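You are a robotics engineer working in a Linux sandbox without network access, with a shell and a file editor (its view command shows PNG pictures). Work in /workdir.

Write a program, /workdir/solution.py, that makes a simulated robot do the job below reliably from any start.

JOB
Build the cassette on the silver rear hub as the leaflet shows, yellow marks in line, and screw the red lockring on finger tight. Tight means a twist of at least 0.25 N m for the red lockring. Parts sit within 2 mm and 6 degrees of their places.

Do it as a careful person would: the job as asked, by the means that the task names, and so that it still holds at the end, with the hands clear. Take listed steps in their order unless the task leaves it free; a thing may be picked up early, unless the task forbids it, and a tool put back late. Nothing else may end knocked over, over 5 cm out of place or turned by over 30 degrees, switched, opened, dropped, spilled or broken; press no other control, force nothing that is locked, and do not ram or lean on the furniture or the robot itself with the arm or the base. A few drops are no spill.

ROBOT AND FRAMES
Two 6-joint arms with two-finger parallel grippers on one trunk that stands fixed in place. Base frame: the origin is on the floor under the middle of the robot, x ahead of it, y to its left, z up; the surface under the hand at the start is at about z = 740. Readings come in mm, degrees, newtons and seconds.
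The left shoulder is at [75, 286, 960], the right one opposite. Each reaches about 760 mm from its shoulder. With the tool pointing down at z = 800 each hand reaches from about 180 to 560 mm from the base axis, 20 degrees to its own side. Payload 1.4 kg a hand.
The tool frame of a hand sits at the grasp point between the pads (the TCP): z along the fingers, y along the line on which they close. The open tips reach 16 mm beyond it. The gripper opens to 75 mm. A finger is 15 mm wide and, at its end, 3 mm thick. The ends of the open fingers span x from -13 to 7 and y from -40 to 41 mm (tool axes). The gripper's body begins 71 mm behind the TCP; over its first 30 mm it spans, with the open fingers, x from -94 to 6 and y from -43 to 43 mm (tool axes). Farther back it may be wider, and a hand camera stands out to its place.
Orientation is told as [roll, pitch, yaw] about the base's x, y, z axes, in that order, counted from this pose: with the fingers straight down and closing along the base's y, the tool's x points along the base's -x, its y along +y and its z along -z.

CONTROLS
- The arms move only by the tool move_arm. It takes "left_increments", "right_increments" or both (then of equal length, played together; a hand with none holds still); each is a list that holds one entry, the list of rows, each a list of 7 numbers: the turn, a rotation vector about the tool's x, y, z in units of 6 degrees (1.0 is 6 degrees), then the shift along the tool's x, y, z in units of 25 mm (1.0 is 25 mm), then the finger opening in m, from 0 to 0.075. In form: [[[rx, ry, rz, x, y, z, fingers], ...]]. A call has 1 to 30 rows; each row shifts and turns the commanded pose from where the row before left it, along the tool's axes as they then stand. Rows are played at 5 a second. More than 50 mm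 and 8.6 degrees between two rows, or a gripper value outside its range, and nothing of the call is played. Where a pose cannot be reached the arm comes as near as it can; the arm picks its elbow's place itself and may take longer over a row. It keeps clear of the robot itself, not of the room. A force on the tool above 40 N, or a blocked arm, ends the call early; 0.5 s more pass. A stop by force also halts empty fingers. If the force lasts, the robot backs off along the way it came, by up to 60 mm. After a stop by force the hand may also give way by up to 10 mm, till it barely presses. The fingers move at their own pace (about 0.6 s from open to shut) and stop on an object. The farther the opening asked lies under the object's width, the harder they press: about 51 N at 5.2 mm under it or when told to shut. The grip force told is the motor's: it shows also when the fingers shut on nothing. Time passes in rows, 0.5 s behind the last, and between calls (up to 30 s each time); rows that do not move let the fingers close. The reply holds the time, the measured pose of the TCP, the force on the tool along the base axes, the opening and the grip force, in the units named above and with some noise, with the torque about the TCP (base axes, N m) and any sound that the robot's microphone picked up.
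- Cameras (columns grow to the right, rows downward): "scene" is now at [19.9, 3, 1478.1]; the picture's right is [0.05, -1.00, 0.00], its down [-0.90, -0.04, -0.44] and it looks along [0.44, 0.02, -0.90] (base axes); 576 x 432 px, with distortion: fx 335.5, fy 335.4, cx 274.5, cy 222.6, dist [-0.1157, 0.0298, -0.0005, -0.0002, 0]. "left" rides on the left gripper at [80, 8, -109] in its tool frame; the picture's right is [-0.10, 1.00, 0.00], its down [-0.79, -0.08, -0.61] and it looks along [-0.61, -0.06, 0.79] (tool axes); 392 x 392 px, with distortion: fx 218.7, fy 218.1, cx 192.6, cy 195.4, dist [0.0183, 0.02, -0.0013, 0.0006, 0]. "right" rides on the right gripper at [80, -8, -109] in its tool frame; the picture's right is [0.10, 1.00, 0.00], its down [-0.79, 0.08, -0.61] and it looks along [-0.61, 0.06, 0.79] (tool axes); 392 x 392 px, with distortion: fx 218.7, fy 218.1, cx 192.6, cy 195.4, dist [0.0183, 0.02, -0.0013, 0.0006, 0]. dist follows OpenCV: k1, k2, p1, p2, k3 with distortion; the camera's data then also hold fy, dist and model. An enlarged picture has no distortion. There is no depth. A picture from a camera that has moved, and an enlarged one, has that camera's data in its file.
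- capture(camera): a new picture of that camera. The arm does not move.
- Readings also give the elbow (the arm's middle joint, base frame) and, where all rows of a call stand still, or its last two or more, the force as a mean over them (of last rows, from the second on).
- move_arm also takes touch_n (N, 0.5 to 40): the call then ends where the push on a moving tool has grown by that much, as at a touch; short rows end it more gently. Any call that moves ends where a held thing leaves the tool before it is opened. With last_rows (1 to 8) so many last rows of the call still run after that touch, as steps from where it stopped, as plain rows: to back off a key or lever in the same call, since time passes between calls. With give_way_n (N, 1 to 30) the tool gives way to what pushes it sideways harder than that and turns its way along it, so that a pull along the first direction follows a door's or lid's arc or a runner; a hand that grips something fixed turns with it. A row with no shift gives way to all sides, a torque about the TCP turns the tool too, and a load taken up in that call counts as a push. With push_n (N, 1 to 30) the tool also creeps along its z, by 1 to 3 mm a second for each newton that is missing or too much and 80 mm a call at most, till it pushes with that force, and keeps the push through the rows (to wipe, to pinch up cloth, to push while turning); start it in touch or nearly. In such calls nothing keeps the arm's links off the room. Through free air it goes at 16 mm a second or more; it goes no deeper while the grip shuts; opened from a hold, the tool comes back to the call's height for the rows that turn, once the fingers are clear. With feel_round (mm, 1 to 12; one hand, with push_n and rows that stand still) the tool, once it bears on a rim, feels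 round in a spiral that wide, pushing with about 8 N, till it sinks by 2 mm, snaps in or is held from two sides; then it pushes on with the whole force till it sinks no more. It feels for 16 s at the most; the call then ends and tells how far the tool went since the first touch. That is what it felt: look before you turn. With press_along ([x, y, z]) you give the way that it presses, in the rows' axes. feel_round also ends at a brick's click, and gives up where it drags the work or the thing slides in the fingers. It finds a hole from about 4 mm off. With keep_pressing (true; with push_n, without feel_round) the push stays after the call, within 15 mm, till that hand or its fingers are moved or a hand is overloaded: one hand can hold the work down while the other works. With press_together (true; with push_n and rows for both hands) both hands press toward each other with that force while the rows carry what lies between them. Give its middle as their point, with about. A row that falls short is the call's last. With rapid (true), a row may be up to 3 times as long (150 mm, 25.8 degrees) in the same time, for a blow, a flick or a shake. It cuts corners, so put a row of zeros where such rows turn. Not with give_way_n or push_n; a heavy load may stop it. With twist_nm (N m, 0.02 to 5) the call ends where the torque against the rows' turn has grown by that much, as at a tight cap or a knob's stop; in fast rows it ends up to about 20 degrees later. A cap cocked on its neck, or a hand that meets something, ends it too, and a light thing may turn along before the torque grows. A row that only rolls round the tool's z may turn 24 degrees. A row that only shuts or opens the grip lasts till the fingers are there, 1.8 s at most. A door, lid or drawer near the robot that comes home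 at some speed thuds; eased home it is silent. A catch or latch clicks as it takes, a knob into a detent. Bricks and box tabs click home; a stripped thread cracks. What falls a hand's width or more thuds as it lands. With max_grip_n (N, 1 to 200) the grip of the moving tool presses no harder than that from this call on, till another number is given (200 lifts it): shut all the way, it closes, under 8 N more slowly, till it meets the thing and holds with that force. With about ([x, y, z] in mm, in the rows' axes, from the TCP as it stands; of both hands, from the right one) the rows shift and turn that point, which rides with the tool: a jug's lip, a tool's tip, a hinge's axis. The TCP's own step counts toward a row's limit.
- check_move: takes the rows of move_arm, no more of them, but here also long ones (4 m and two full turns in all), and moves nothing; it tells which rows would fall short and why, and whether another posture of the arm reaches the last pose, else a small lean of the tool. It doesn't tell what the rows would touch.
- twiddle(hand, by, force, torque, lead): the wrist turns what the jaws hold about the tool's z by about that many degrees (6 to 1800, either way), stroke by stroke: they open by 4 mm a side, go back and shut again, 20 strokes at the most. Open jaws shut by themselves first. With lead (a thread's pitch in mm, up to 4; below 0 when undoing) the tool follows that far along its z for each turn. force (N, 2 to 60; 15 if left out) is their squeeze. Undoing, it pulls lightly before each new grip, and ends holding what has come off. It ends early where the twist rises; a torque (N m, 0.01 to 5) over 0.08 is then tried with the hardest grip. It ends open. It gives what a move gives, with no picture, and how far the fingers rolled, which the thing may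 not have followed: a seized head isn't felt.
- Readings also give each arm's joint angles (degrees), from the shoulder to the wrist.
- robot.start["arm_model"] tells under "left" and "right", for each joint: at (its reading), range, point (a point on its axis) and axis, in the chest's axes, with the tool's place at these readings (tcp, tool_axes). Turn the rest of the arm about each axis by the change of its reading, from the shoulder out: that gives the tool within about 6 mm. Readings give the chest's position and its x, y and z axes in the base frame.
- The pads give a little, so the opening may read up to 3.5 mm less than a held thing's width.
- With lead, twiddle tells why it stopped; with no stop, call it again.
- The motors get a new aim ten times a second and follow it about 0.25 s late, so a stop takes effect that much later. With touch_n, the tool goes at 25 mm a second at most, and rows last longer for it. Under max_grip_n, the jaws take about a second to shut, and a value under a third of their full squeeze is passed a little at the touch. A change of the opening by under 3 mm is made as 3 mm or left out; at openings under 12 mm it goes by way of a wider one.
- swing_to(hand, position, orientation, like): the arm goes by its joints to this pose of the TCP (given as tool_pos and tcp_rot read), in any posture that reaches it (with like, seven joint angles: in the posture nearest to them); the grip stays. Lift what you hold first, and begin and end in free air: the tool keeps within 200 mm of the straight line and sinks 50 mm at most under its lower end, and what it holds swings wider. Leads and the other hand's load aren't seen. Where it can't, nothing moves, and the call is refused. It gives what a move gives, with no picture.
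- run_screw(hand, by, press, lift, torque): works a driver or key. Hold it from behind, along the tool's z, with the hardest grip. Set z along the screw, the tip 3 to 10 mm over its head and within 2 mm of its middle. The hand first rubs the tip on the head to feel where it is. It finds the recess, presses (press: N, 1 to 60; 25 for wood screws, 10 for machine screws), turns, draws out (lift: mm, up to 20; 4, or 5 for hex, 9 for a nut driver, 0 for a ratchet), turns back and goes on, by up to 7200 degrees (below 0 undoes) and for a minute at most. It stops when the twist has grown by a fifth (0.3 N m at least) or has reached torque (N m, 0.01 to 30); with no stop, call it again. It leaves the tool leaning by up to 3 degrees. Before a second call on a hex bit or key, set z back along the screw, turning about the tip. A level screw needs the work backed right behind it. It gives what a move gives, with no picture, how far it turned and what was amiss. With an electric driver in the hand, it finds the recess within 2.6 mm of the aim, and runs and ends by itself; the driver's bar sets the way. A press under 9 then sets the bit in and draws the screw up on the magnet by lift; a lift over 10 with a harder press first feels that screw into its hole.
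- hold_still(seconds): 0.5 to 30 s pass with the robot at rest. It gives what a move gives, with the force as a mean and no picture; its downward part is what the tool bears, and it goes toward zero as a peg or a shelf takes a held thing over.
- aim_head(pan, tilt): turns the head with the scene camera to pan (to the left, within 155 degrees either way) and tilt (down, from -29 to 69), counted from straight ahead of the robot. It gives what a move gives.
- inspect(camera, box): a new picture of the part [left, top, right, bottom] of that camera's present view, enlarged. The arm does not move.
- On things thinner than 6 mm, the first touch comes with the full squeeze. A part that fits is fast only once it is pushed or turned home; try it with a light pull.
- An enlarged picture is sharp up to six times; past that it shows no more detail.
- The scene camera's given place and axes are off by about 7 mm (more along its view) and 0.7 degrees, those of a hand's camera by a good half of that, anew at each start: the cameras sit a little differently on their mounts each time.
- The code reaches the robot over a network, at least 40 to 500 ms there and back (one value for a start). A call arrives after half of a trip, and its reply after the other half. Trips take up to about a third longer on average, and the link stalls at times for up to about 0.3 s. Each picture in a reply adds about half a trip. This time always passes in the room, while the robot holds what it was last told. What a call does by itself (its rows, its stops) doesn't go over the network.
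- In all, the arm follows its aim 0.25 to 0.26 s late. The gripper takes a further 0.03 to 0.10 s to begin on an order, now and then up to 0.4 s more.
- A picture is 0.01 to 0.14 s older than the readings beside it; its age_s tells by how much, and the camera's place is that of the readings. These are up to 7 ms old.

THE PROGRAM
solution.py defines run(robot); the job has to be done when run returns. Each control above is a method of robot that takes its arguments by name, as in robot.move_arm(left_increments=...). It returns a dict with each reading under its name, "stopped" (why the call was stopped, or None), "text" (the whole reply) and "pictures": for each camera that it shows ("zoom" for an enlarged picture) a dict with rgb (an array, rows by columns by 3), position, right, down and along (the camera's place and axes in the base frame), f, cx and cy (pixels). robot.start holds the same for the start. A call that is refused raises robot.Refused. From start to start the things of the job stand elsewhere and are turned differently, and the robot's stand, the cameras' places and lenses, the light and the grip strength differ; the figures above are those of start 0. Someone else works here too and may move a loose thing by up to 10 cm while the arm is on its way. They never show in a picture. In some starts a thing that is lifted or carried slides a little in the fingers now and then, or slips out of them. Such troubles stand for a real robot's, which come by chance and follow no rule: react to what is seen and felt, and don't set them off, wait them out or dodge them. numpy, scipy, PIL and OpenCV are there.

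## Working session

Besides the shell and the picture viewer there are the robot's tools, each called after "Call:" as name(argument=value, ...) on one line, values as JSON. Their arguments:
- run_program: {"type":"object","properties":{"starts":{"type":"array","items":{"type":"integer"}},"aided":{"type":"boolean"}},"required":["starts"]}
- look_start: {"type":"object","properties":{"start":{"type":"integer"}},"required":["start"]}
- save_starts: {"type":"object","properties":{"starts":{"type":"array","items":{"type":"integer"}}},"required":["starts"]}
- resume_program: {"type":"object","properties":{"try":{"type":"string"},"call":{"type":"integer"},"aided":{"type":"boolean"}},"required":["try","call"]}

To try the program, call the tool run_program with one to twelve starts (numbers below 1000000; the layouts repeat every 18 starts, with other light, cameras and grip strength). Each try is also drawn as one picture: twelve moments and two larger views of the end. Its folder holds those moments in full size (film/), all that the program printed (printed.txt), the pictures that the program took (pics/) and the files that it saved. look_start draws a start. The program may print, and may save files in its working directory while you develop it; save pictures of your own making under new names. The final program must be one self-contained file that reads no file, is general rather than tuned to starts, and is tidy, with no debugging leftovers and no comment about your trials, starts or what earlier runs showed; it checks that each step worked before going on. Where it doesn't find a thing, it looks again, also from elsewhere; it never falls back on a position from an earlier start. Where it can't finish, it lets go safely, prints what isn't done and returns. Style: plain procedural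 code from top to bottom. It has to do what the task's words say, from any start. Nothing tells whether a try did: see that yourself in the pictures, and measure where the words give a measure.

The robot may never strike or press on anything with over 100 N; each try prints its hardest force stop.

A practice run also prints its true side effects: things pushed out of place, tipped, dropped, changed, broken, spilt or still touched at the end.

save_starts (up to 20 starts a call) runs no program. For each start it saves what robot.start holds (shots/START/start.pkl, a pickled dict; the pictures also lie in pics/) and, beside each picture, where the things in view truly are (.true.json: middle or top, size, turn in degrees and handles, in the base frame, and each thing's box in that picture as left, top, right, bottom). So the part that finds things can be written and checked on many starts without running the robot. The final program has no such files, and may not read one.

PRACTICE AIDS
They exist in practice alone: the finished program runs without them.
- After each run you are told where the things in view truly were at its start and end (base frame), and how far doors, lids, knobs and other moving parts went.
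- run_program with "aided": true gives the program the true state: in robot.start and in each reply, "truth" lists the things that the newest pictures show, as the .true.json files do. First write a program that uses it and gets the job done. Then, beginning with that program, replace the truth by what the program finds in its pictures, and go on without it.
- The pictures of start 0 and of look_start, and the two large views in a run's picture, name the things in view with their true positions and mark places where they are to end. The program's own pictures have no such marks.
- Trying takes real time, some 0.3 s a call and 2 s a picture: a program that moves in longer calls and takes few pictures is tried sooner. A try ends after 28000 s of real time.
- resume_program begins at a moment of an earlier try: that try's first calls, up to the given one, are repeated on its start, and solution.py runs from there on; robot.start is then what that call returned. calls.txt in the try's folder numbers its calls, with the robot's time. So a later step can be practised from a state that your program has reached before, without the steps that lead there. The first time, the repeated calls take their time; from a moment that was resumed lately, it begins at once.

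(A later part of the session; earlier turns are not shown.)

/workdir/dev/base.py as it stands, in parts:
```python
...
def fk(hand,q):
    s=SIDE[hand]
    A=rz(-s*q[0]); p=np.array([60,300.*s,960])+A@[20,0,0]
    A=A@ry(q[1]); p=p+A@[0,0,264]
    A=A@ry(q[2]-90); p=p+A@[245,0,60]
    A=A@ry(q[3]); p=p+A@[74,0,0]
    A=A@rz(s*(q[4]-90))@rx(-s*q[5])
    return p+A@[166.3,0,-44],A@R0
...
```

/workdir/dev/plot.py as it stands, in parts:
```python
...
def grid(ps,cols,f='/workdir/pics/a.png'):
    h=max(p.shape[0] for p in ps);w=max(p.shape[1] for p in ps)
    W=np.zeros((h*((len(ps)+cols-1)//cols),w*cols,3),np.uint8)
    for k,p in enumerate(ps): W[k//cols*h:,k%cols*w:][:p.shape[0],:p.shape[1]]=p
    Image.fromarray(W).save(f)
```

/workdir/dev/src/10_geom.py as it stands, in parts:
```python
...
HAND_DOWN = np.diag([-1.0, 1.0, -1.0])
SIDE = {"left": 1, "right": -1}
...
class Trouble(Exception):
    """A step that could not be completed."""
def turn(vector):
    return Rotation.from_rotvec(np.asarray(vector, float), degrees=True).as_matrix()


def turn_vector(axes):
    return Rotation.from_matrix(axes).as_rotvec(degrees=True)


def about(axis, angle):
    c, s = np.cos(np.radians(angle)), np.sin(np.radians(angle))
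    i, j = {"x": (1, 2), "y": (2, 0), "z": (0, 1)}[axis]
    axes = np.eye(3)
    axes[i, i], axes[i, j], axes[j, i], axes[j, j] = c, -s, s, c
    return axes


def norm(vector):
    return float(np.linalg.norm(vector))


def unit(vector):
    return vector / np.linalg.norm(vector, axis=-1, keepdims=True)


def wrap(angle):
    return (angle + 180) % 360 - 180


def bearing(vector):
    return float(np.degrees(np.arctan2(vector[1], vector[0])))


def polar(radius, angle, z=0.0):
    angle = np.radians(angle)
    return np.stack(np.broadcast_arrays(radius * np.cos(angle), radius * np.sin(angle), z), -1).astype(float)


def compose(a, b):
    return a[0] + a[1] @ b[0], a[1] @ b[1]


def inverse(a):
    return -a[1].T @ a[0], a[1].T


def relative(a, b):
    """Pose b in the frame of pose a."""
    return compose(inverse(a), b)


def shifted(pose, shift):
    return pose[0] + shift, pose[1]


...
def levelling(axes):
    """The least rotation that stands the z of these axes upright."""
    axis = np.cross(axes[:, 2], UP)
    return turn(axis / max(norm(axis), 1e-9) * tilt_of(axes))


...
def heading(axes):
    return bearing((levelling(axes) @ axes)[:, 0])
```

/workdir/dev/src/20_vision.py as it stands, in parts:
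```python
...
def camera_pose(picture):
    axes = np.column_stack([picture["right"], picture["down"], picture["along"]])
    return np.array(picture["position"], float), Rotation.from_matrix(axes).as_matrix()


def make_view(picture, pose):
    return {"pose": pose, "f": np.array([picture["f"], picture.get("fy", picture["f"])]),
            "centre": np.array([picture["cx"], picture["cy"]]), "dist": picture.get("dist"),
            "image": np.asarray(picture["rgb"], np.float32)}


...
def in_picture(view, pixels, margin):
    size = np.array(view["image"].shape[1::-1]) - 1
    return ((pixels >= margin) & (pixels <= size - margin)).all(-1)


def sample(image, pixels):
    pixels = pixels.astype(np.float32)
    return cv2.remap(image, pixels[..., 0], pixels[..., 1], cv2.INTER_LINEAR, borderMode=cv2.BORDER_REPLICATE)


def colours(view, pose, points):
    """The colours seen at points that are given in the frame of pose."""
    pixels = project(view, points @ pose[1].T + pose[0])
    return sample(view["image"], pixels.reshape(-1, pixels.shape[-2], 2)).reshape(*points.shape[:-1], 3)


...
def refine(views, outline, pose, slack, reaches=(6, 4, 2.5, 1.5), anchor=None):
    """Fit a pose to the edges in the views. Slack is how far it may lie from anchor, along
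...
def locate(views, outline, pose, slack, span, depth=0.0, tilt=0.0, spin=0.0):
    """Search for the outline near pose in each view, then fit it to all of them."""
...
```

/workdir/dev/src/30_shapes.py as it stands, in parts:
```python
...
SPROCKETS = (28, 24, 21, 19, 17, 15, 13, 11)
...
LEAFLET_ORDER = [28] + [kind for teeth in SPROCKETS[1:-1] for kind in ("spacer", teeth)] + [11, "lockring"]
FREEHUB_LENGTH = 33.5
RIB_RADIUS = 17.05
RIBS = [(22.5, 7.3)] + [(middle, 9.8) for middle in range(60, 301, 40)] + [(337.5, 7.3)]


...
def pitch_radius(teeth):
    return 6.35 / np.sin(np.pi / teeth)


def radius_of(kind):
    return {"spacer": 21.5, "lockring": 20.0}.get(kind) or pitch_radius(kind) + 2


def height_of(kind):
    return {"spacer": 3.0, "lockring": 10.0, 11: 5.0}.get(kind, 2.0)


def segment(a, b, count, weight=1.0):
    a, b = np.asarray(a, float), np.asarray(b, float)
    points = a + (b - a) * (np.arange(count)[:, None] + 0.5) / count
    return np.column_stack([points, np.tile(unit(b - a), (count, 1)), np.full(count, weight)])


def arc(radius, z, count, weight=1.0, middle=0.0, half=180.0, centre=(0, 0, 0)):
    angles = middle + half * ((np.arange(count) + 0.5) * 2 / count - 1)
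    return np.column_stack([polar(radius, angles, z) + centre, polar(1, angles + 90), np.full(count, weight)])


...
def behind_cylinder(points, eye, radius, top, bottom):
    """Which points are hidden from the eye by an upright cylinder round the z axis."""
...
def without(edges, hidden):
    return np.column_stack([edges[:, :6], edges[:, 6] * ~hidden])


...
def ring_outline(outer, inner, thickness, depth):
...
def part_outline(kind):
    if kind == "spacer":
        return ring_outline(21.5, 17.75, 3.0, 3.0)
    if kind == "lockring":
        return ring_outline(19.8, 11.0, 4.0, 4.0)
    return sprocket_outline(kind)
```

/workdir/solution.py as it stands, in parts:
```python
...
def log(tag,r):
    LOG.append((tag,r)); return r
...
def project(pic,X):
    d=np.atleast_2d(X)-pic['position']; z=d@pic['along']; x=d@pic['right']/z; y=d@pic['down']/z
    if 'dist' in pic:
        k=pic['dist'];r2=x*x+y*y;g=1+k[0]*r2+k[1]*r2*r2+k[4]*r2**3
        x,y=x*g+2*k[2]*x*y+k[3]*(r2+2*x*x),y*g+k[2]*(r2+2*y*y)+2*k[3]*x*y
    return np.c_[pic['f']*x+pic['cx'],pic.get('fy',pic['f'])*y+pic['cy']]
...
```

View /workdir/pics/a.png

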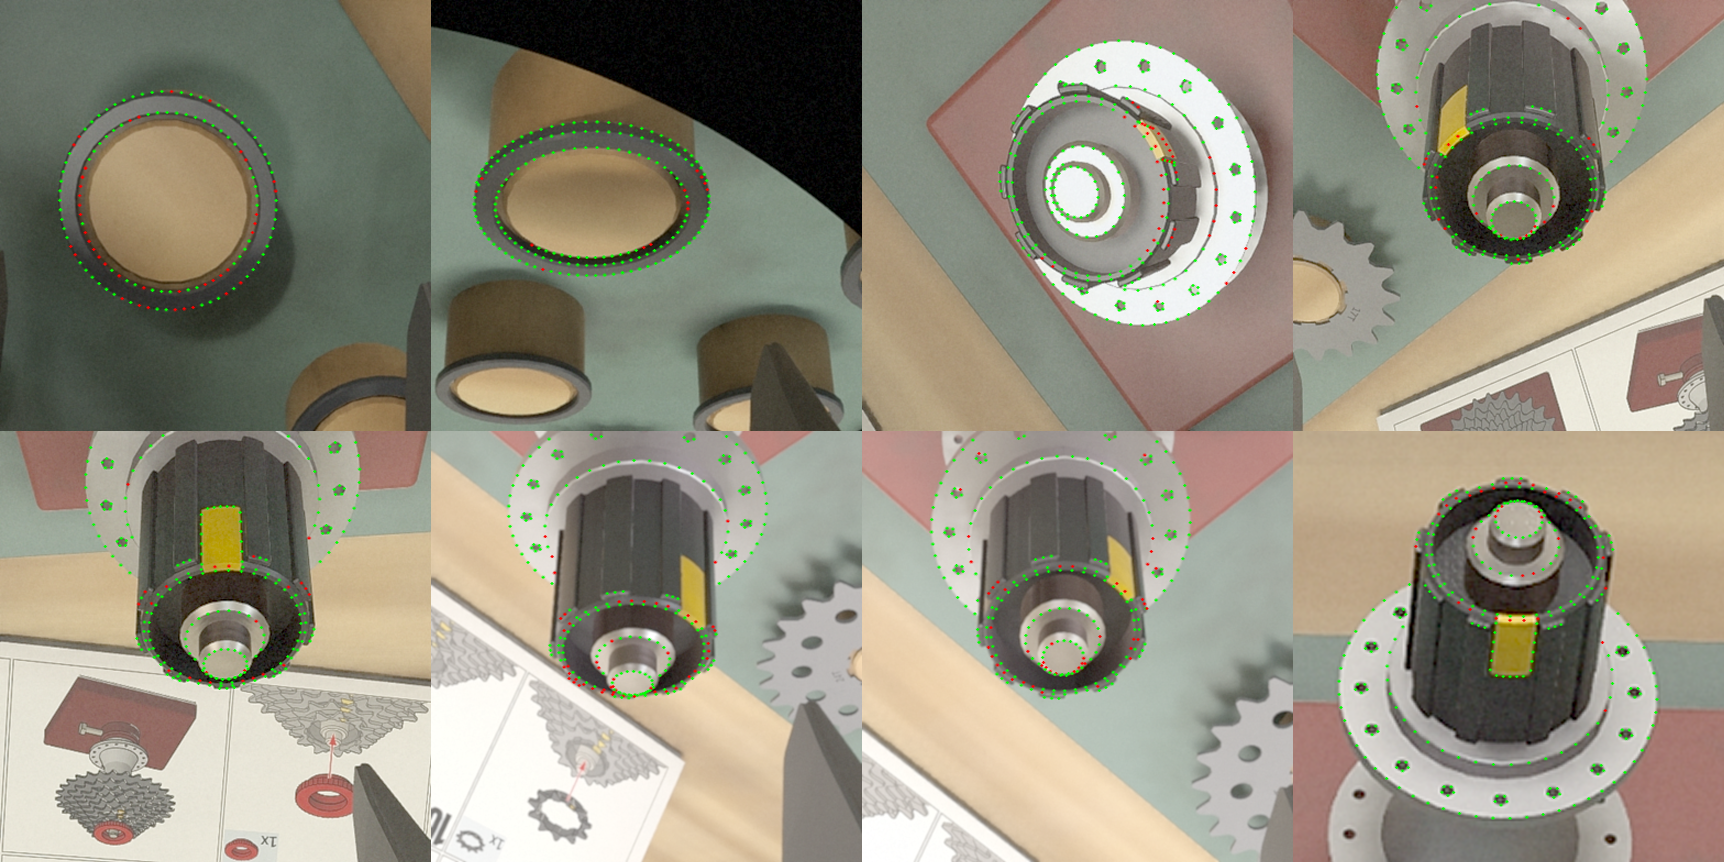

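```bash
cd /workdir
ls runs/*/ | head -70; head -50 runs/008_start0/printed.txt | cut -c1-220; head -30 runs/005_start6/printed.txt | cut -c1-220; head -12 runs/008_start0/calls.txt | cut -c1-300
```

```text
runs/002_start1/:
pics

runs/003_start6/:
calls.txt
film
film.png
pics
printed.txt
solution.py

runs/004_start0/:
calls.txt
film
film.png
log.pkl
pics
printed.txt
solution.py

runs/005_start6/:
calls.txt
film
film.png
log.pkl
pics
printed.txt
solution.py

runs/006_start13/:
calls.txt
film
film.png
pics
printed.txt
solution.py

runs/007_start13/:
calls.txt
film
film.png
log.pkl
pics
printed.txt
solution.py

runs/008_start0/:
calls.txt
film
film.png
log.pkl
pics
printed.txt
solution.py

runs/009_start6/:
calls.txt
film
film.png
log.pkl
pics
printed.txt
solution.py
side (array([ 12.19,  -1.31, 114.82, -23.51,  19.72,  44.81]), np.float64(17.718520569729606), np.float64(328.27659794409004))
dp [3.7 0.2 0.3] dR [ 0.11 -0.3   0.64] dq [-0.1   0.3  -0.51  0.41  0.55 -0.5 ] F [2.3, 1.3, 0.3] w 75.0
dp [ 3.2  0.1 -0.4] dR [0.06 0.1  0.44] dq [-0.09  0.41 -0.4   0.2   0.35 -0.1 ] F [0.3, -0.2, 1.0] w 0.0
side2 (array([  16.49,  -10.06,  137.46,  -37.4 ,   24.02, -135.19]), np.float64(-17.189883447837445), np.float64(243.76087021245058))
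top (array([ 16.51, -14.27, 125.97, -21.7 ,  24.04, -45.19]), np.float64(22.037779227793067), np.float64(288.06668588430307))
dp [1.1 0.3 0.5] dR [-0.16  0.17 -0.09] dq [-0.18  0.3  -0.16 -0.49 -0.26  0.51] F [1.0, 0.6, -0.4] w 75.0
dp [1.2 0.  0.5] dR [-0.16  0.17 -0.19] dq [-0.16  0.4  -0.23 -0.51 -0.34  0.51] F [0.3, 0.5, 1.1] w 0.0
top2 (array([ 12.18,   2.88, 125.4 , -38.28,  19.71, 134.81]), np.float64(-16.810116552162526), np.float64(290.1747461382831))
1 1.5 s swing_to
2 2.7 s swing_to
3 6.2 s move_arm
4 6.4 s capture
5 7.4 s move_arm
6 7.6 s inspect
7 8.6 s move_arm
8 9.4 s move_arm
9 10.3 s move_arm
10 11.2 s move_arm
11 11.4 s inspect
12 12.4 s move_arm
```

```bash
cd /workdir; python3 - <<'E'
import re
s=open('dev/src/30_shapes.py').read()
s=s.replace('FREEHUB_LENGTH = 33.5\nRIB_RADIUS = 17.05\nRIBS = [(22.5, 7.3)] + [(middle, 9.8) for middle in range(60, 301, 40)] + [(337.5, 7.3)]\n',
'FREEHUB_LENGTH = 33.6\nAXLE_HEIGHT = 8.2\nRIBS = [(22.5, 7.3)] + [(middle, 9.8) for middle in range(60, 301, 40)] + [(337.5, 7.3)]\n')
s=s.replace('''    return {"spacer": 3.0, "lockring": 10.0, 11: 5.0}.get(kind, 2.0)
''','''    return {"spacer": 3.0, "lockring": 10.0, 11: 4.8}.get(kind, 1.8)


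def rim_height_of(kind):
    return {"spacer": 3.0, "lockring": 4.5}.get(kind, 1.8)
''')
s=s.replace('ring_outline(21.5, 17.75, 3.0, 3.0)','ring_outline(21.5, 17.7, 2.0, 2.0)').replace('ring_outline(19.8, 11.0, 4.0, 4.0)','ring_outline(19.8, 11.7, 4.5, 5.1)')
s+='''

def hub_outline(stack):
    """The hub with the parts on it; stack holds (kind, pose in the hub's frame) from the bottom up."""
    top = np.vstack([arc(4.06, 8.18, 20), arc(7.52, 2.26, 24), arc(14.58, 0, 40, 0.7), arc(15.47, 0, 40)]
                    + [arc(17.3, -0.9, 3, 1.0, middle, 0.8 * half) for middle, half in RIBS])
    stripe = np.vstack([segment(polar(15.47, a, 0), polar(15.47, a, -15.15), 6) for a in (-13.2, 13.2)]
                       + [arc(15.47, -15.15, 5, 1.0, 0, 11)])
    flange = np.vstack([arc(29, -38, 60), arc(20.47, -FREEHUB_LENGTH, 40)]
                       + [arc(1.1, -38, 5, 0.7, centre=polar(24.93, a)) for a in np.arange(16) * 22.5])
    sprockets = [(part_outline(kind), pose) for kind, pose in stack if kind in SPROCKETS][-2:]
    solids = [(4.9, 7.5, 0), (15.3, -0.2, -FREEHUB_LENGTH), (20.0, -33.8, -38)]
    solids += [(radius_of(kind) - (4.0 if kind in SPROCKETS else 0.5), pose[0][2] - 0.6, pose[0][2] - 1.8)
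               for kind, pose in stack]

    def outline(eye):
        edges = [top, arc(4.85, 7.44, 10, 0.5, bearing(eye) + 180, 70)]
        if abs(bearing(eye)) < 40:
            edges.append(stripe)
        lower = [] if stack else [flange]
        for part, (place, axes) in sprockets:
            rows = part((eye - place) @ axes)
            lower.append(np.column_stack([rows[:, :3] @ axes.T + place, rows[:, 3:6] @ axes.T, rows[:, 6] * 0.6]))
        lower = np.vstack(lower)
        edges = np.vstack(edges + [without(lower, behind_cylinder(lower[:, :3], eye, 17.5, 0, -FREEHUB_LENGTH))])
        return without(edges, np.any([behind_cylinder(edges[:, :3], eye, *solid) for solid in solids], 0))

    return outline


def finger_outline(eye):
    """The edges of the open fingers that the hand's own camera sees, in the tool's frame."""
    edges = []
    for side in (1, -1):
        ends = [((7, 40.33, 14.5), (7, 45.04, -12), 12, 1), ((7, 45.04, -12), (7, 52.3, -28), 12, 1),
                ((4.5, 37.5, 15.7), (-3.4, 37.5, 15.7), 6, 1), ((-4.4, 37.5, 15.7), (-23, 37.5, -6), 14, 1),
                ((7, 38.9, 15.6), (7, 39.3, 15.6), 2, 3)]
        edges += [segment(np.multiply(a, (1, side, 1)), np.multiply(b, (1, side, 1)), count, weight)
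                  for a, b, count, weight in ends]
    return np.vstack(edges)
'''
open('dev/src/30_shapes.py','w').write(s)
E
cat > dev/src/40_arms.py <<'E'
# ---------------------------------------------------------------- the arms' geometry

JOINT_RANGE = np.array([[-148, 173], [-88, 118], [2, 175], [-88, 88], [2, 178], [-118, 118]], float)
UPPER_ARM, FOREARM, FOREARM_CRANK, WRIST_LINK = 264.0, 252.24, 13.761, 74.0
WRIST_TO_TCP = np.array([166.3, 0.0, -44.0])
WRIST_TO_TOOL = about("y", 90)
FULL_OPENING = 75.0


def shoulder_of(side):
    return np.array([60.0, 300.0 * side, 960.0])


def arm_at(side, joints):
    """The tool's pose at these joint angles, and the places of the elbow and the two wrist joints."""
    axes = about("z", -side * joints[0])
    shoulder = shoulder_of(side) + axes @ [20, 0, 0]
    axes = axes @ about("y", joints[1])
    elbow = shoulder + axes @ [0, 0, UPPER_ARM]
    axes = axes @ about("y", joints[2] - 90)
    pitch_joint = elbow + axes @ [245, 0, 60]
    axes = axes @ about("y", joints[3])
    wrist = pitch_joint + axes @ [WRIST_LINK, 0, 0]
    axes = axes @ about("z", side * (joints[4] - 90)) @ about("x", -side * joints[5])
    return (wrist + axes @ WRIST_TO_TCP, axes @ WRIST_TO_TOOL), (elbow, pitch_joint, wrist)


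def pose_at(side, joints):
    return arm_at(side, joints)[0]


def joints_for(side, pose):
    """The joint angles for a pose of the tool, and the room they leave to their limits."""
    axes = pose[1] @ WRIST_TO_TOOL.T
    wrist = pose[0] - axes @ WRIST_TO_TCP - shoulder_of(side)
    axes = about("z", -bearing(wrist)) @ axes
    pitch = np.arctan2(-axes[2, 0], axes[0, 0])
    yaw = np.degrees(np.arcsin(np.clip(axes[1, 0], -1, 1)))
    roll = np.degrees(np.arctan2(-axes[1, 2], axes[1, 1]))
    out = norm(wrist[:2]) - 20 - WRIST_LINK * np.cos(pitch)
    rise = wrist[2] + WRIST_LINK * np.sin(pitch)
    bend = np.arccos(np.clip((out ** 2 + rise ** 2 - UPPER_ARM ** 2 - FOREARM ** 2) / (2 * UPPER_ARM * FOREARM), -1, 1))
    lift = np.degrees(np.arctan2(out, rise) - np.arctan2(FOREARM * np.sin(bend), UPPER_ARM + FOREARM * np.cos(bend)))
    elbow = np.degrees(bend) + FOREARM_CRANK
    joints = np.array([-side * bearing(wrist), lift, elbow, wrap(np.degrees(pitch) - lift - elbow + 90),
                       90 + side * yaw, -side * roll])
    room = min((joints - JOINT_RANGE[:, 0]).min(), (JOINT_RANGE[:, 1] - joints).min(),
               (UPPER_ARM + FOREARM - np.hypot(out, rise)) / 2 - 2, (norm(wrist[:2]) - 100) / 3)
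    return joints, room


def leaning(azimuth, lean):
    """Tool axes with the fingers leaning from straight down toward azimuth, closing level."""
    return about("z", azimuth) @ about("y", -lean) @ HAND_DOWN


def hand_balls(side, opening):
    """Balls (middle and radius, in the tool's frame) that stand for the gripper and its camera."""
    balls = [(x, y, z, 3) for x in (-91, -68, -44, -20, 3) for y in (-40, 0, 40) for z in (-65, -98)]
    balls += [(-44, 0, z, 32) for z in (-120, -160)] + [(86, 9 * side, -118, 30), (35, 0, -115, 22)]
    balls += [(x, s * (opening / 2 + y), z, y) for s in (1, -1)
              for x, z, y in ((5, 14, 2), (-3, 14, 2), (3, -10, 4), (-22, -10, 4), (-2, -35, 9), (-40, -35, 9))]
    return np.array(balls, float)


def arm_balls(side, joints, opening):
    (place, axes), (elbow, pitch_joint, wrist) = arm_at(side, joints)
    balls = hand_balls(side, opening)
    links = [elbow + (pitch_joint - elbow) * f for f in (0.25, 0.5, 0.75, 1.0)] + [wrist]
    return np.vstack([np.column_stack([balls[:, :3] @ axes.T + place, balls[:, 3]]),
                      np.column_stack([links, np.full(len(links), 42.0)])])


def gap_to_posts(balls, posts):
    """The least gap between balls and upright posts, given as rows of x, y, top and radius."""
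    beside = np.linalg.norm(balls[:, None, :2] - posts[:, :2], axis=2) - posts[:, 3]
    above = balls[:, None, 2] - posts[:, 2]
    gap = np.where((beside > 0) & (above > 0), np.hypot(beside, above), np.maximum(beside, above))
    return float((gap - balls[:, 3:]).min())


def gap_between(balls, others):
    return float((np.linalg.norm(balls[:, None, :3] - others[:, :3], axis=2) - balls[:, 3:] - others[:, 3]).min())


def gap_to_sight(balls, eye, target):
    """The least gap between balls and the line of sight from eye to target."""
    way = unit(target - eye)
    along = ((balls[:, :3] - eye) @ way).clip(0, norm(target - eye))
    return float((np.linalg.norm(balls[:, :3] - eye - along[:, None] * way, axis=1) - balls[:, 3]).min())


# ---------------------------------------------------------------- moving a hand
# A hand keeps the pose it was last told (aim), the pose it reads, and how its true pose
# differs from that reading (shift, twist), as last seen with a camera.


def new_hand(name):
    return SimpleNamespace(name=name, side=SIDE[name], aim=None, read=None, opening=FULL_OPENING, width=FULL_OPENING,
                           shift=np.zeros(3), twist=np.eye(3), mount=None, held=None, force=np.zeros(3))


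def note_readings(bench, reply):
    for hand in bench.hands.values():
        if hand.name + "_tool_pos" in reply:
            axes = Rotation.from_euler("xyz", reply[hand.name + "_tcp_rot"], degrees=True).as_matrix() @ HAND_DOWN
            hand.read = np.array(reply[hand.name + "_tool_pos"], float), axes
            hand.width = reply[hand.name + "_width"]
            hand.force = np.array(reply.get(hand.name + "_mean force", reply[hand.name + "_wrist_force"]), float)
            hand.torque = np.array(reply[hand.name + "_torque"], float)
    return reply


def true_pose(hand):
    return hand.read[0] + hand.shift, hand.twist @ hand.read[1]


def reading_for(hand, pose):
    return pose[0] - hand.shift, hand.twist.T @ pose[1]


def set_true_pose(hand, pose):
    hand.shift, hand.twist = pose[0] - hand.read[0], pose[1] @ hand.read[1].T


def true_joints(hand):
    return joints_for(hand.side, true_pose(hand))[0]


def line(start, end, step=25.0, swing=5.0):
    """Poses along the straight way from start to end, one for each row."""
    rotation = turn_vector(end[1] @ start[1].T)
    count = max(1, int(np.ceil(max(norm(end[0] - start[0]) / step, norm(rotation) / swing))))
    return [(start[0] + (end[0] - start[0]) * f, turn(rotation * f) @ start[1]) for f in np.arange(1, count + 1) / count]


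def play(bench, hand, aims, opening=None, rest=0, **limits):
    """Lead the hand through these aims, one in each row. Gives why it stopped early, if it did."""
    hand.opening = hand.opening if opening is None else opening
    aims = [pose for start, end in zip([hand.aim] + aims, aims) for pose in line(start, end, 48, 8.4)]
    aims += [aims[-1] if aims else hand.aim] * rest
    for first in range(0, len(aims), 30):
        rows = []
        for aim in aims[first:first + 30]:
            shift, rotation = relative(hand.aim, aim)
            rows.append([float(v) for v in (*turn_vector(rotation) / 6, *shift / 25, hand.opening / 1000)])
            hand.aim = aim
        reply = note_readings(bench, bench.robot.move_arm(**{hand.name + "_increments": [rows]}, **limits))
        if reply["stopped"]:
            hand.aim = hand.read
            return reply["stopped"]
    return None


def glide(bench, hand, pose, opening=None, step=25.0, swing=5.0, rest=1, **limits):
    """Move the hand straight to a true pose."""
    return play(bench, hand, line(hand.aim, reading_for(hand, pose), step, swing), opening, rest, **limits)


def joint_line(side, start, end):
    """Joint angles along the way from start to end, one set for each row, eased at both ends."""
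    (a, a_axes), (b, b_axes) = pose_at(side, start), pose_at(side, end)
    count = 1 + int(max(np.abs(end - start).max() / 4.5, norm(b - a) / 28, norm(turn_vector(b_axes @ a_axes.T)) / 5))
    share = np.arange(1, count + 2) / (count + 1)
    return [start + (end - start) * f for f in share - 0.08 * np.sin(2 * np.pi * share)]
E
sed -i '1i from types import SimpleNamespace\n' dev/src/10_geom.py
cat > /tmp/a.py <<'E'
exec(open('dev/dv.py').read())
import base as B
rng=np.random.default_rng(0)
for h,s in SIDE.items():
    for k in range(3):
        q=np.array([20,20,90,20,70,10])+rng.uniform(-30,30,6)
        p=pose_at(s,q); pb=B.fk(h,q); print(norm(p[0]-pb[0]),norm(p[1]-pb[1]),abs(joints_for(s,p)[0]-q).max())
t=time.time()
for i in range(1000): joints_for(s,p)
print(time.time()-t)
E
python3 /tmp/a.py
```

```text
2.604892696897332e-13 5.026748538604307e-16 0.00023192956101780737
2.3437142008433856e-13 3.1815036639881726e-16 0.00022416625826338077
5.684341886080802e-14 3.1585308470752477e-16 0.00022245724039748893
0.0 2.435541875787129e-16 0.00023223745925093908
1.2710574864626038e-13 3.749571788088184e-16 0.00022048467806712324
1.1368683772161603e-13 4.878984946956307e-16 0.000229891587210318
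0.034529685974121094
```

```bash
cd /workdir; cat > dev/src/50_looking.py <<'E'
# ---------------------------------------------------------------- looking

TABLE_HEIGHT = 740.0
WORK_AREA = (190, 690), (-560, 560)
SURE_SHARE = 0.42


def new_bench(robot):
    bench = SimpleNamespace(robot=robot, hands={name: new_hand(name) for name in SIDE}, lenses={}, hub=None, stack=[],
                            parts=[], posts=[], floor=TABLE_HEIGHT + 12)
    note_readings(bench, robot.start)
    for camera, picture in robot.start["pictures"].items():
        bench.lenses[camera] = make_view(picture, camera_pose(picture))
    for hand in bench.hands.values():
        hand.aim = hand.read
        hand.mount = hand.given_mount = relative(hand.read, bench.lenses[hand.name]["pose"])
    return bench


def eye_of(bench, camera):
    if camera == "scene":
        return bench.lenses["scene"]["pose"]
    return compose(true_pose(bench.hands[camera]), bench.hands[camera].mount)


def look(bench, camera, centre, radius):
    """An enlarged view of the ball round centre."""
    lens = {**bench.lenses[camera], "pose": eye_of(bench, camera)}
    size = np.array(lens["image"].shape[1::-1], float)
    across = np.vstack([lens["pose"][1].T[:2], -lens["pose"][1].T[:2]])
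    pixels = project(lens, centre + radius * across)
    half = size * np.clip((np.ptp(pixels, axis=0) / size).max() / 2, 1 / 12, 0.49)
    middle = np.clip(pixels.mean(0), half, size - half)
    box = [float(v) for v in (*(middle - half), *(middle + half))]
    picture = bench.robot.inspect(camera=camera, box=box)["pictures"]["zoom"]
    if camera != "scene":
        hand = bench.hands[camera]
        hand.read = compose(camera_pose(picture), inverse(hand.given_mount))
    return make_view(picture, eye_of(bench, camera))


def aim_head(bench, pan, tilt):
    note_readings(bench, bench.robot.aim_head(pan=pan, tilt=tilt))
    picture = bench.robot.capture(camera="scene")["pictures"]["scene"]
    bench.lenses["scene"] = make_view(picture, camera_pose(picture))


def calibrate_camera(bench, hand):
    """Find from the open fingers how the hand's camera really sits. Tells whether they were seen."""
    hand.mount = hand.given_mount
    views = []
    for y in (-38, 38):
        view = look(bench, hand.name, compose(true_pose(hand), (np.array([3.0, y, 4.0]), np.eye(3)))[0], 22)
        views.append({**view, "pose": hand.given_mount})
    tool, share = locate(views, finger_outline, (np.zeros(3), np.eye(3)), [4, 4, 4, 0.4, 0.4, 0.4], 8, depth=5)
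    hand.mount = relative(tool, hand.given_mount)
    return share > 0.6


def take_bearings(hand, seen, known):
    """A thing of known pose was seen at another through this hand's camera: correct the hand's true pose."""
    set_true_pose(hand, compose(known, relative(seen, true_pose(hand))))


def plan_view(bench, height):
    """The work area from straight above at this height, one pixel to the millimetre (rows along x)."""
    xs, ys = (np.arange(*span) for span in WORK_AREA)
    points = np.stack(np.broadcast_arrays(xs[:, None], ys, height), -1).astype(float)
    plan, nearest = np.zeros(points.shape, np.float32), np.full(points.shape[:2], np.inf)
    for x in np.linspace(*WORK_AREA[0], 5)[1::2]:
        for y in np.linspace(*WORK_AREA[1], 9)[1::2]:
            view = look(bench, "scene", np.array([x, y, height]), 135)
            pixels = project(view, points)
            distance = np.hypot(points[..., 0] - x, points[..., 1] - y)
            better = in_picture(view, pixels, 1) & (distance < nearest)
            plan[better], nearest[better] = sample(view["image"], pixels)[better], distance[better]
    return plan


def peaks_of(score, count, apart):
    """The highest places of a score over the plan view, as (x, y)."""
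    score, found = score.copy(), []
    for _ in range(count):
        row, column = np.unravel_index(score.argmax(), score.shape)
        found.append(np.array([row + WORK_AREA[0][0], column + WORK_AREA[1][0]], float))
        score[max(row - apart, 0):row + apart, max(column - apart, 0):column + apart] = -np.inf
    return found


def disc_grid(radius):
    x, y = np.mgrid[-radius:radius + 1, -radius:radius + 1]
    return np.hypot(x, y), np.arctan2(y, x)


def correlate(image, kernel):
    return fftconvolve(image, kernel[::-1, ::-1], "same")


def teeth_score(plan, teeth):
    """How well a circle of that many teeth is centred on each place of the plan view."""
    radius, angle = disc_grid(int(radius_of(teeth)) + 2)
    band = (np.abs(radius - pitch_radius(teeth) + 1) < 2.5) * 1.0
    band /= band.sum()
    channels = np.moveaxis(np.log(plan + 10), 2, 0)
    wave = sum(np.abs(correlate(c, band * np.exp(1j * teeth * angle))) ** 2 for c in channels)
    spread = sum(correlate(c * c, band) - correlate(c, band) ** 2 for c in channels)
    return wave / (spread + 0.003)


def ring_score(image, inner, outer):
    """How well a bright ring with these radii is centred on each place of the image."""
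    image = cv2.GaussianBlur(image, (0, 0), 0.8)
    slope = cv2.Sobel(image, -1, 0, 1) + 1j * cv2.Sobel(image, -1, 1, 0)
    slope /= np.abs(slope) + 0.15
    radius, angle = disc_grid(int(outer) + 3)
    bands = [np.exp(-0.5 * (radius - r) ** 2) for r in (inner, outer)]
    rising, falling = (correlate(slope, band / band.sum() * np.exp(-1j * angle)).real for band in bands)
    return np.minimum(rising, -falling)


def redness(image):
    return np.log((image[..., 0] + 10) / (image[..., 1] + 10))


def mark_turn(views, teeth, pose):
    """By how much the sprocket's pose has to be turned to face its yellow mark, and how clear that mark is."""
    spot = polar(np.array([[18.7], [19.7]] if teeth == 11 else [[20.5], [23.0]]), np.array([-3, 0, 3])).reshape(-1, 3)
    turns = np.arange(teeth) * 360 / teeth
    clear = np.zeros(teeth)
    for view in views:
        red, green, blue = np.moveaxis(colours(view, pose, np.array([spot @ about("z", t).T for t in turns])), -1, 0)
        yellow = np.median((green - blue) / (red + green + blue + 30) * (green + 10) ** 0.5, axis=1)
        clear += yellow - np.median(yellow)
    return turns[clear.argmax()], clear.max()


def fit_lying_part(bench, kind, place, span, depth):
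    """Fit a part that lies level near place in the scene camera; gives its pose and the share matched."""
    view = look(bench, "scene", place, radius_of(kind) + span + 8)
    outline, spin = part_outline(kind), 180 / kind if kind in SPROCKETS else 0
    slack = [20, 20, depth, 1, 1, 30]
    pose, share = locate([view], outline, (place, np.eye(3)), slack, span, depth, 0, spin)
    if kind in SPROCKETS:
        pose = pose[0], pose[1] @ about("z", mark_turn([view], kind, pose)[0])
        pose, share = refine([view], outline, pose, slack, (2.5, 1.5, 1.5))
    return (pose[0], about("z", heading(pose[1]))), share


def find_parts(bench, kinds):
    """Look over the work area for these parts; gives those that were found."""
    height = TABLE_HEIGHT + 31
    plan = plan_view(bench, height)
    found = []
    for kind in sorted(set(kinds), key=radius_of, reverse=True):
        if kind in SPROCKETS:
            score = teeth_score(plan, kind)
        elif kind == "spacer":
            score = ring_score(-np.log(plan.mean(2) + 10), 17.2, 21.8)
        else:
            score = ring_score(redness(plan), 11.0, 20.5)
        sprockets = [part.pose[0][2] for part in found if part.kind in SPROCKETS]
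        level, depth = (np.median(sprockets), 5) if len(sprockets) > 2 else (height, 15)
        wanted = kinds.count(kind)
        for spot in peaks_of(score, wanted + 4, 25):
            taken = [part.pose[0] for part in found] + ([bench.hub[0]] if bench.hub else [])
            if wanted and all(norm(place[:2] - spot) > 35 for place in taken):
                eye, place = eye_of(bench, "scene")[0], np.r_[spot, height]
                place = eye + (place - eye) * (level - eye[2]) / (height - eye[2])
                pose, share = fit_lying_part(bench, kind, place, 6, depth)
                if share > SURE_SHARE:
                    found.append(SimpleNamespace(kind=kind, pose=pose, share=share))
                    wanted -= 1
    return found, plan


def find_hub(bench, plan):
    """The hub's pose, sought over the reddest broad patches of the plan view (its stand), or None."""
    outline = hub_outline(bench.stack)
    red = (redness(plan) > np.log((plan[..., 1] + 10) / (plan[..., 2] + 10)) + 0.25).astype(np.float32)
    for spot in peaks_of(cv2.blur(red, (121, 121)), 3, 80):
        place = np.r_[spot + [10, 0], TABLE_HEIGHT + 140]
        view = look(bench, "scene", place - 20 * UP, 75)
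        pose, share = locate([view], outline, (place, about("z", 180)), [40, 40, 20, 1, 1, 20], 35, 15, 0, 30)
        if share > 0.55:
            return pose
    return None
E
cat > dev/src/60_travel.py <<'E'
# ---------------------------------------------------------------- ways through free air

SAFE_GAP = 18.0


def park_pose(side):
    return np.array([270.0, 520.0 * side, 990.0]), leaning(35 * side, 10)


def obstacles(bench, except_for=None):
    """Upright posts (x, y, top, radius) for the board, the parts and their pedestals, and the hub."""
    posts = [(0, 0, bench.floor, 5000)] + list(bench.posts)
    posts += [(*part.pose[0][:2], part.pose[0][2] + 2, radius_of(part.kind)) for part in bench.parts
              if part is not except_for]
    if bench.hub is None:
        return np.array(posts + [(0, 0, TABLE_HEIGHT + 170, 5000)], float)
    x, y, top = bench.hub[0]
    posts += [(x, y, top + AXLE_HEIGHT, 18), (x, y, top - FREEHUB_LENGTH, 45), (x, y, bench.floor + 15, 85)]
    posts += [(x, y, top + pose[0][2], radius_of(kind)) for kind, pose in bench.stack]
    return np.array(posts, float)


def balls_of(hand, joints):
    """Balls for the arm and for what it holds."""
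    balls = arm_balls(hand.side, joints, hand.opening)
    if hand.held is None:
        return balls
    place, axes = compose(pose_at(hand.side, joints), hand.held.grip)
    rim = np.vstack([polar(radius_of(hand.held.kind) * f, np.arange(0, 360, 30), -3) for f in (0.4, 0.7, 1.0)])
    return np.vstack([balls, np.column_stack([rim @ axes.T + place, np.full(len(rim), 4.0)])])


def ways_between(hand, start, end):
    """Lists of joint angles to go by, the shortest first."""
    def raised(joints, lift):
        return joints_for(hand.side, shifted(pose_at(hand.side, joints), lift * UP))[0]

    low, high = (pose_at(hand.side, joints)[0][2] for joints in (start, end))
    park = joints_for(hand.side, park_pose(hand.side))[0]
    ways = [[]] + [[raised((start + end) / 2, lift)] for lift in (40, 80, 130)]
    for height in TABLE_HEIGHT + np.array([130, 180, 220, 270]):
        up, down = raised(start, max(height - low, 0)), raised(end, max(height - high, 0))
        ways += [[up], [down], [up, down], [up, raised((up + down) / 2, 60), down], [up, park, down]]
    ways = [[start] + way + [end] for way in ways]
    return sorted(ways, key=lambda way: np.abs(np.diff(way, axis=0)).max(1).sum() + 5 * len(way))


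def travel(bench, hand, pose, opening=None):
    """Take the hand to a true pose by a way that keeps clear of the things and of the other arm."""
    hand.opening = hand.opening if opening is None else opening
    other = bench.hands[OTHER[hand.name]]
    posts, other_arm = obstacles(bench), balls_of(other, true_joints(other))

    def gap(joints):
        balls = balls_of(hand, joints)
        return min(gap_to_posts(balls, posts), gap_between(balls, other_arm) - 10)

    start, end = true_joints(hand), joints_for(hand.side, pose)[0]
    needed = min(SAFE_GAP, gap(start) - 2, gap(end) - 2)
    for way in ways_between(hand, start, end):
        steps = [joints for a, b in zip(way, way[1:]) if np.abs(a - b).max() > 0.1
                 for joints in joint_line(hand.side, a, b)]
        aims = [reading_for(hand, pose_at(hand.side, joints)) for joints in steps]
        if all(joints_for(hand.side, aim)[1] > 0 and gap(joints) > needed for aim, joints in zip(aims, steps)):
            stopped = play(bench, hand, aims, rest=1)
            if stopped:
                raise Trouble(f"the {hand.name} arm was stopped on its way: {stopped}")
            return
    raise Trouble(f"there is no free way for the {hand.name} arm")
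E
cat > dev/mk.sh <<'E'
#!/bin/bash
cd /workdir; for f in dev/src/*.py; do cat $f; echo; echo; done > solution.py; for f in "$@"; do cat $f >> solution.py; done; python3 -m py_compile solution.py
E
chmod +x dev/mk.sh
cat > dev/e2.py <<'E'
import pickle,time
np.set_printoptions(precision=2,suppress=True,linewidth=200)
def run(robot):
    bench=new_bench(robot)
    for hand in bench.hands.values():
        travel(bench,hand,park_pose(hand.side),75.)
    aim_head(bench,0,62)
    for hand in bench.hands.values():
        print(calibrate_camera(bench,hand), relative(hand.given_mount,hand.mount)[0])
    t=time.time()
    parts,plan=find_parts(bench,LEAFLET_ORDER)
    cv2.imwrite('plan.png',plan[...,::-1])
    hub=find_hub(bench,plan)
    print(time.time()-t,hub and (hub[0],heading(hub[1]),turn_vector(levelling(hub[1]))))
    for p in parts: print(p.kind,p.pose[0]-(hub[0]*[1,1,0] if hub else 0),round(wrap(heading(p.pose[1])+90),1),round(p.share,2))
E
dev/mk.sh dev/e2.py
```

```text
(no output)
```

Call:
run_program(starts=[0,14])

```text
start 0: the program ran to its end; ended at 25 s after 39 calls; force stops 0; side effects: none; picture: runs/010_start0/film.png
truly, at the start (base frame, mm): twenty-eight-tooth sprocket middle [450.0, 320.0, 770.0], turned -78.0 degrees; black spacer ring middle [275.0, -130.0, 772.0], turned -90.0 degrees; twenty-four-tooth sprocket middle [455.0, 165.0, 770.0], turned -105.0 degrees; black spacer ring middle [275.0, -205.0, 772.0], turned -90.0 degrees; twenty-one-tooth sprocket middle [290.0, 330.0, 770.0], turned -70.0 degrees; black spacer ring middle [275.0, -280.0, 772.0], turned -90.0 degrees; nineteen-tooth sprocket middle [305.0, 205.0, 770.0], turned -98.0 degrees; black spacer ring middle [360.0, -130.0, 772.0], turned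 -90.0 degrees; seventeen-tooth sprocket middle [465.0, -145.0, 770.0], turned -76.0 degrees; black spacer ring middle [360.0, -205.0, 772.0], turned -90.0 degrees; fifteen-tooth sprocket middle [290.0, 95.0, 770.0], turned -108.0 degrees; black spacer ring middle [360.0, -280.0, 772.0], turned -90.0 degrees; thirteen-tooth sprocket middle [470.0, -340.0, 770.0], turned -81.0 degrees; eleven-tooth sprocket middle [470.0, -248.0, 771.0], turned -102.0 degrees; red lockring middle [325.0, -355.0, 766.0], turned -90.0 degrees; cassette job board middle [375.0, -5.0, 756.0], turned -90.0 degrees
truly, at the end (base frame, mm): twenty-eight-tooth sprocket middle [450.0, 320.0, 770.0], turned -78.0 degrees; black spacer ring middle [275.0, -130.0, 772.0], turned -90.0 degrees; twenty-four-tooth sprocket middle [455.0, 165.0, 770.0], turned -105.0 degrees; black spacer ring middle [275.0, -205.0, 772.0], turned -90.0 degrees; twenty-one-tooth sprocket middle [290.0, 330.0, 770.0], turned -70.0 degrees; black spacer ring middle [275.0, -280.0, 772.0], turned -90.0 degrees; nineteen-tooth sprocket middle [305.0, 205.0, 770.0], turned -98.0 degrees; black spacer ring middle [360.0, -130.0, 772.0], turned -90.0 degrees; seventeen-tooth sprocket middle [465.0, -145.0, 770.0], turned -76.0 degrees; black spacer ring middle [360.0, -205.0, 772.0], turned -90.0 degrees; fifteen-tooth sprocket middle [290.0, 95.0, 770.0], turned -108.0 degrees; black spacer ring middle [360.0, -280.0, 772.0], turned -90.0 degrees; thirteen-tooth sprocket middle [470.0, -340.0, 770.0], turned -81.0 degrees; eleven-tooth sprocket middle [470.0, -248.0, 771.0], turned -102.0 degrees; red lockring middle [325.0, -355.0, 766.0], turned -90.0 degrees
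False [-4.92 -1.86 -3.3 ]
True [-1.34 -0.03 -5.92]
[ WARN:0@25.870] global loadsave.cpp:1063 imwrite_ Unsupported depth image for selected encoder is fallbacked to CV_8U.
20.216325759887695 (array([425.31,  -9.19, 879.43]), -179.7911742546964, array([ 0.28, -0.4 ,  0.  ]))
24 [ 12.4  166.69 779.47] -104.8 1.0
21 [-150.79  327.51  781.39] -69.8 0.98
19 [-136.01  204.73  783.05] -97.8 0.99
17 [  20.45 -136.94  785.31] -75.8 0.98
15 [-151.32   96.81  786.15] -107.8 0.94
13 [  25.5  -326.64  787.47] -80.7 0.98
11 [  26.35 -237.65  787.89] -101.6 0.99
spacer [ -76.21 -273.53  778.09] 89.9 0.82
spacer [ -76.54 -199.04  778.15] 89.2 0.85
spacer [ -76.77 -124.64  777.68] 88.9 0.84
spacer [-160.05 -274.32  777.93] 89.4 0.8
spacer [-160.83 -199.48  778.75] 89.5 0.81
lockring [-110.81 -347.67  777.27] 89.2 0.75

start 14: the program ran to its end; ended at 13 s after 36 calls; force stops 0; side effects: none; picture: runs/010_start14/film.png
truly, at the start (base frame, mm): twenty-eight-tooth sprocket middle [550.0, 270.0, 770.0], turned -78.0 degrees; black spacer ring middle [375.0, -180.0, 772.0], turned -90.0 degrees; twenty-four-tooth sprocket middle [555.0, 115.0, 770.0], turned -105.0 degrees; black spacer ring middle [375.0, -255.0, 772.0], turned -90.0 degrees; twenty-one-tooth sprocket middle [390.0, 280.0, 770.0], turned -70.0 degrees; black spacer ring middle [375.0, -330.0, 772.0], turned -90.0 degrees; nineteen-tooth sprocket middle [405.0, 155.0, 770.0], turned -98.0 degrees; black spacer ring middle [460.0, -180.0, 772.0], turned -90.0 degrees; seventeen-tooth sprocket middle [565.0, -195.0, 770.0], turned -76.0 degrees; black spacer ring middle [460.0, -255.0, 772.0], turned -90.0 degrees; fifteen-tooth sprocket middle [390.0, 45.0, 770.0], turned -108.0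 degrees; black spacer ring middle [460.0, -330.0, 772.0], turned -90.0 degrees; thirteen-tooth sprocket middle [570.0, -390.0, 770.0], turned -81.0 degrees; eleven-tooth sprocket middle [570.0, -298.0, 771.0], turned -102.0 degrees; red lockring middle [425.0, -405.0, 766.0], turned -90.0 degrees
truly, at the end (base frame, mm): twenty-eight-tooth sprocket middle [550.0, 270.0, 770.0], turned -78.0 degrees; black spacer ring middle [375.0, -180.0, 772.0], turned -90.0 degrees; twenty-four-tooth sprocket middle [555.0, 115.0, 770.0], turned -105.0 degrees; black spacer ring middle [375.0, -255.0, 772.0], turned -90.0 degrees; twenty-one-tooth sprocket middle [390.0, 280.0, 770.0], turned -70.0 degrees; black spacer ring middle [375.0, -330.0, 772.0], turned -90.0 degrees; nineteen-tooth sprocket middle [405.0, 155.0, 770.0], turned -98.0 degrees; black spacer ring middle [460.0, -180.0, 772.0], turned -90.0 degrees; seventeen-tooth sprocket middle [565.0, -195.0, 770.0], turned -76.0 degrees; black spacer ring middle [460.0, -255.0, 772.0], turned -90.0 degrees; fifteen-tooth sprocket middle [390.0, 45.0, 770.0], turned -108.0 degrees; black spacer ring middle [460.0, -330.0, 772.0], turned -90.0 degrees; thirteen-tooth sprocket middle [570.0, -390.0, 770.0], turned -81.0 degrees; eleven-tooth sprocket middle [570.0, -298.0, 771.0], turned -102.0 degrees; red lockring middle [425.0, -405.0, 766.0], turned -90.0 degrees
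True [ 0.22 -1.16  0.98]
True [ 2.13  0.47 -0.17]
[ WARN:0@21.691] global loadsave.cpp:1063 imwrite_ Unsupported depth image for selected encoder is fallbacked to CV_8U.
17.156389951705933 (array([525.99, -55.87, 871.72]), 179.69703888958142, array([-0.52, -0.57,  0.  ]))
24 [ 12.59 168.21 774.53] -105.5 0.99
21 [-147.75  331.64  777.43] -70.5 1.0
19 [-135.11  208.44  778.2 ] -98.5 1.0
17 [  16.92 -134.67  775.73] -76.5 1.0
15 [-152.24  100.66  780.35] -108.5 1.0
13 [  18.43 -323.62  776.41] -81.5 1.0
11 [  20.94 -235.21  777.79] -102.5 0.98
spacer [ -81.68 -269.53  769.82] 91.6 0.88
spacer [ -79.89 -121.45  770.3 ] 90.1 0.82
spacer [ -80.74 -195.61  770.03] 91.1 0.81
spacer [-165.09 -269.2   769.79] 90.7 0.75
spacer [-164.53 -194.87  770.48] 92.4 0.78
spacer [-164.23 -120.68  771.65] 89.2 0.8
lockring [-118.84 -341.16  770.92] 88.9 0.63
```

```bash
cd /workdir; ls runs/010_start0/pics | grep png | tr '\n' ' '; python3 - <<'E'
from PIL import Image
import numpy as np,glob
a=[np.array(Image.open(f'runs/010_start{s}/plan.png'))[::-1,::-1] for s in (0,14)]
b=[np.array(Image.open(sorted(glob.glob(f'runs/010_start{s}/pics/*scene.png'))[-1])) for s in (0,14)]
import sys;sys.path.insert(0,'dev')
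from plot import grid
grid([np.hstack([x,np.pad(y,((0,68),(0,0),(0,0)))]) for x,y in zip(a,b)],1)
E
```

```text
000_left.png 000_right.png 000_scene.png 006_scene.png 007_zoom.png 008_zoom.png 009_zoom.png 010_zoom.png 011_zoom.png 012_zoom.png 013_zoom.png 014_zoom.png 015_zoom.png 016_zoom.png 017_zoom.png 018_zoom.png 019_zoom.png 020_zoom.png 021_zoom.png 023_zoom.png 024_zoom.png 025_zoom.png 026_zoom.png 027_zoom.png 028_zoom.png 029_zoom.png 030_zoom.png 031_zoom.png 032_zoom.png 034_zoom.png 035_zoom.png 036_zoom.png 037_zoom.png 038_zoom.png 039_zoom.png 040_zoom.png 041_zoom.png 042_zoom.png 043_zoom.png 
```

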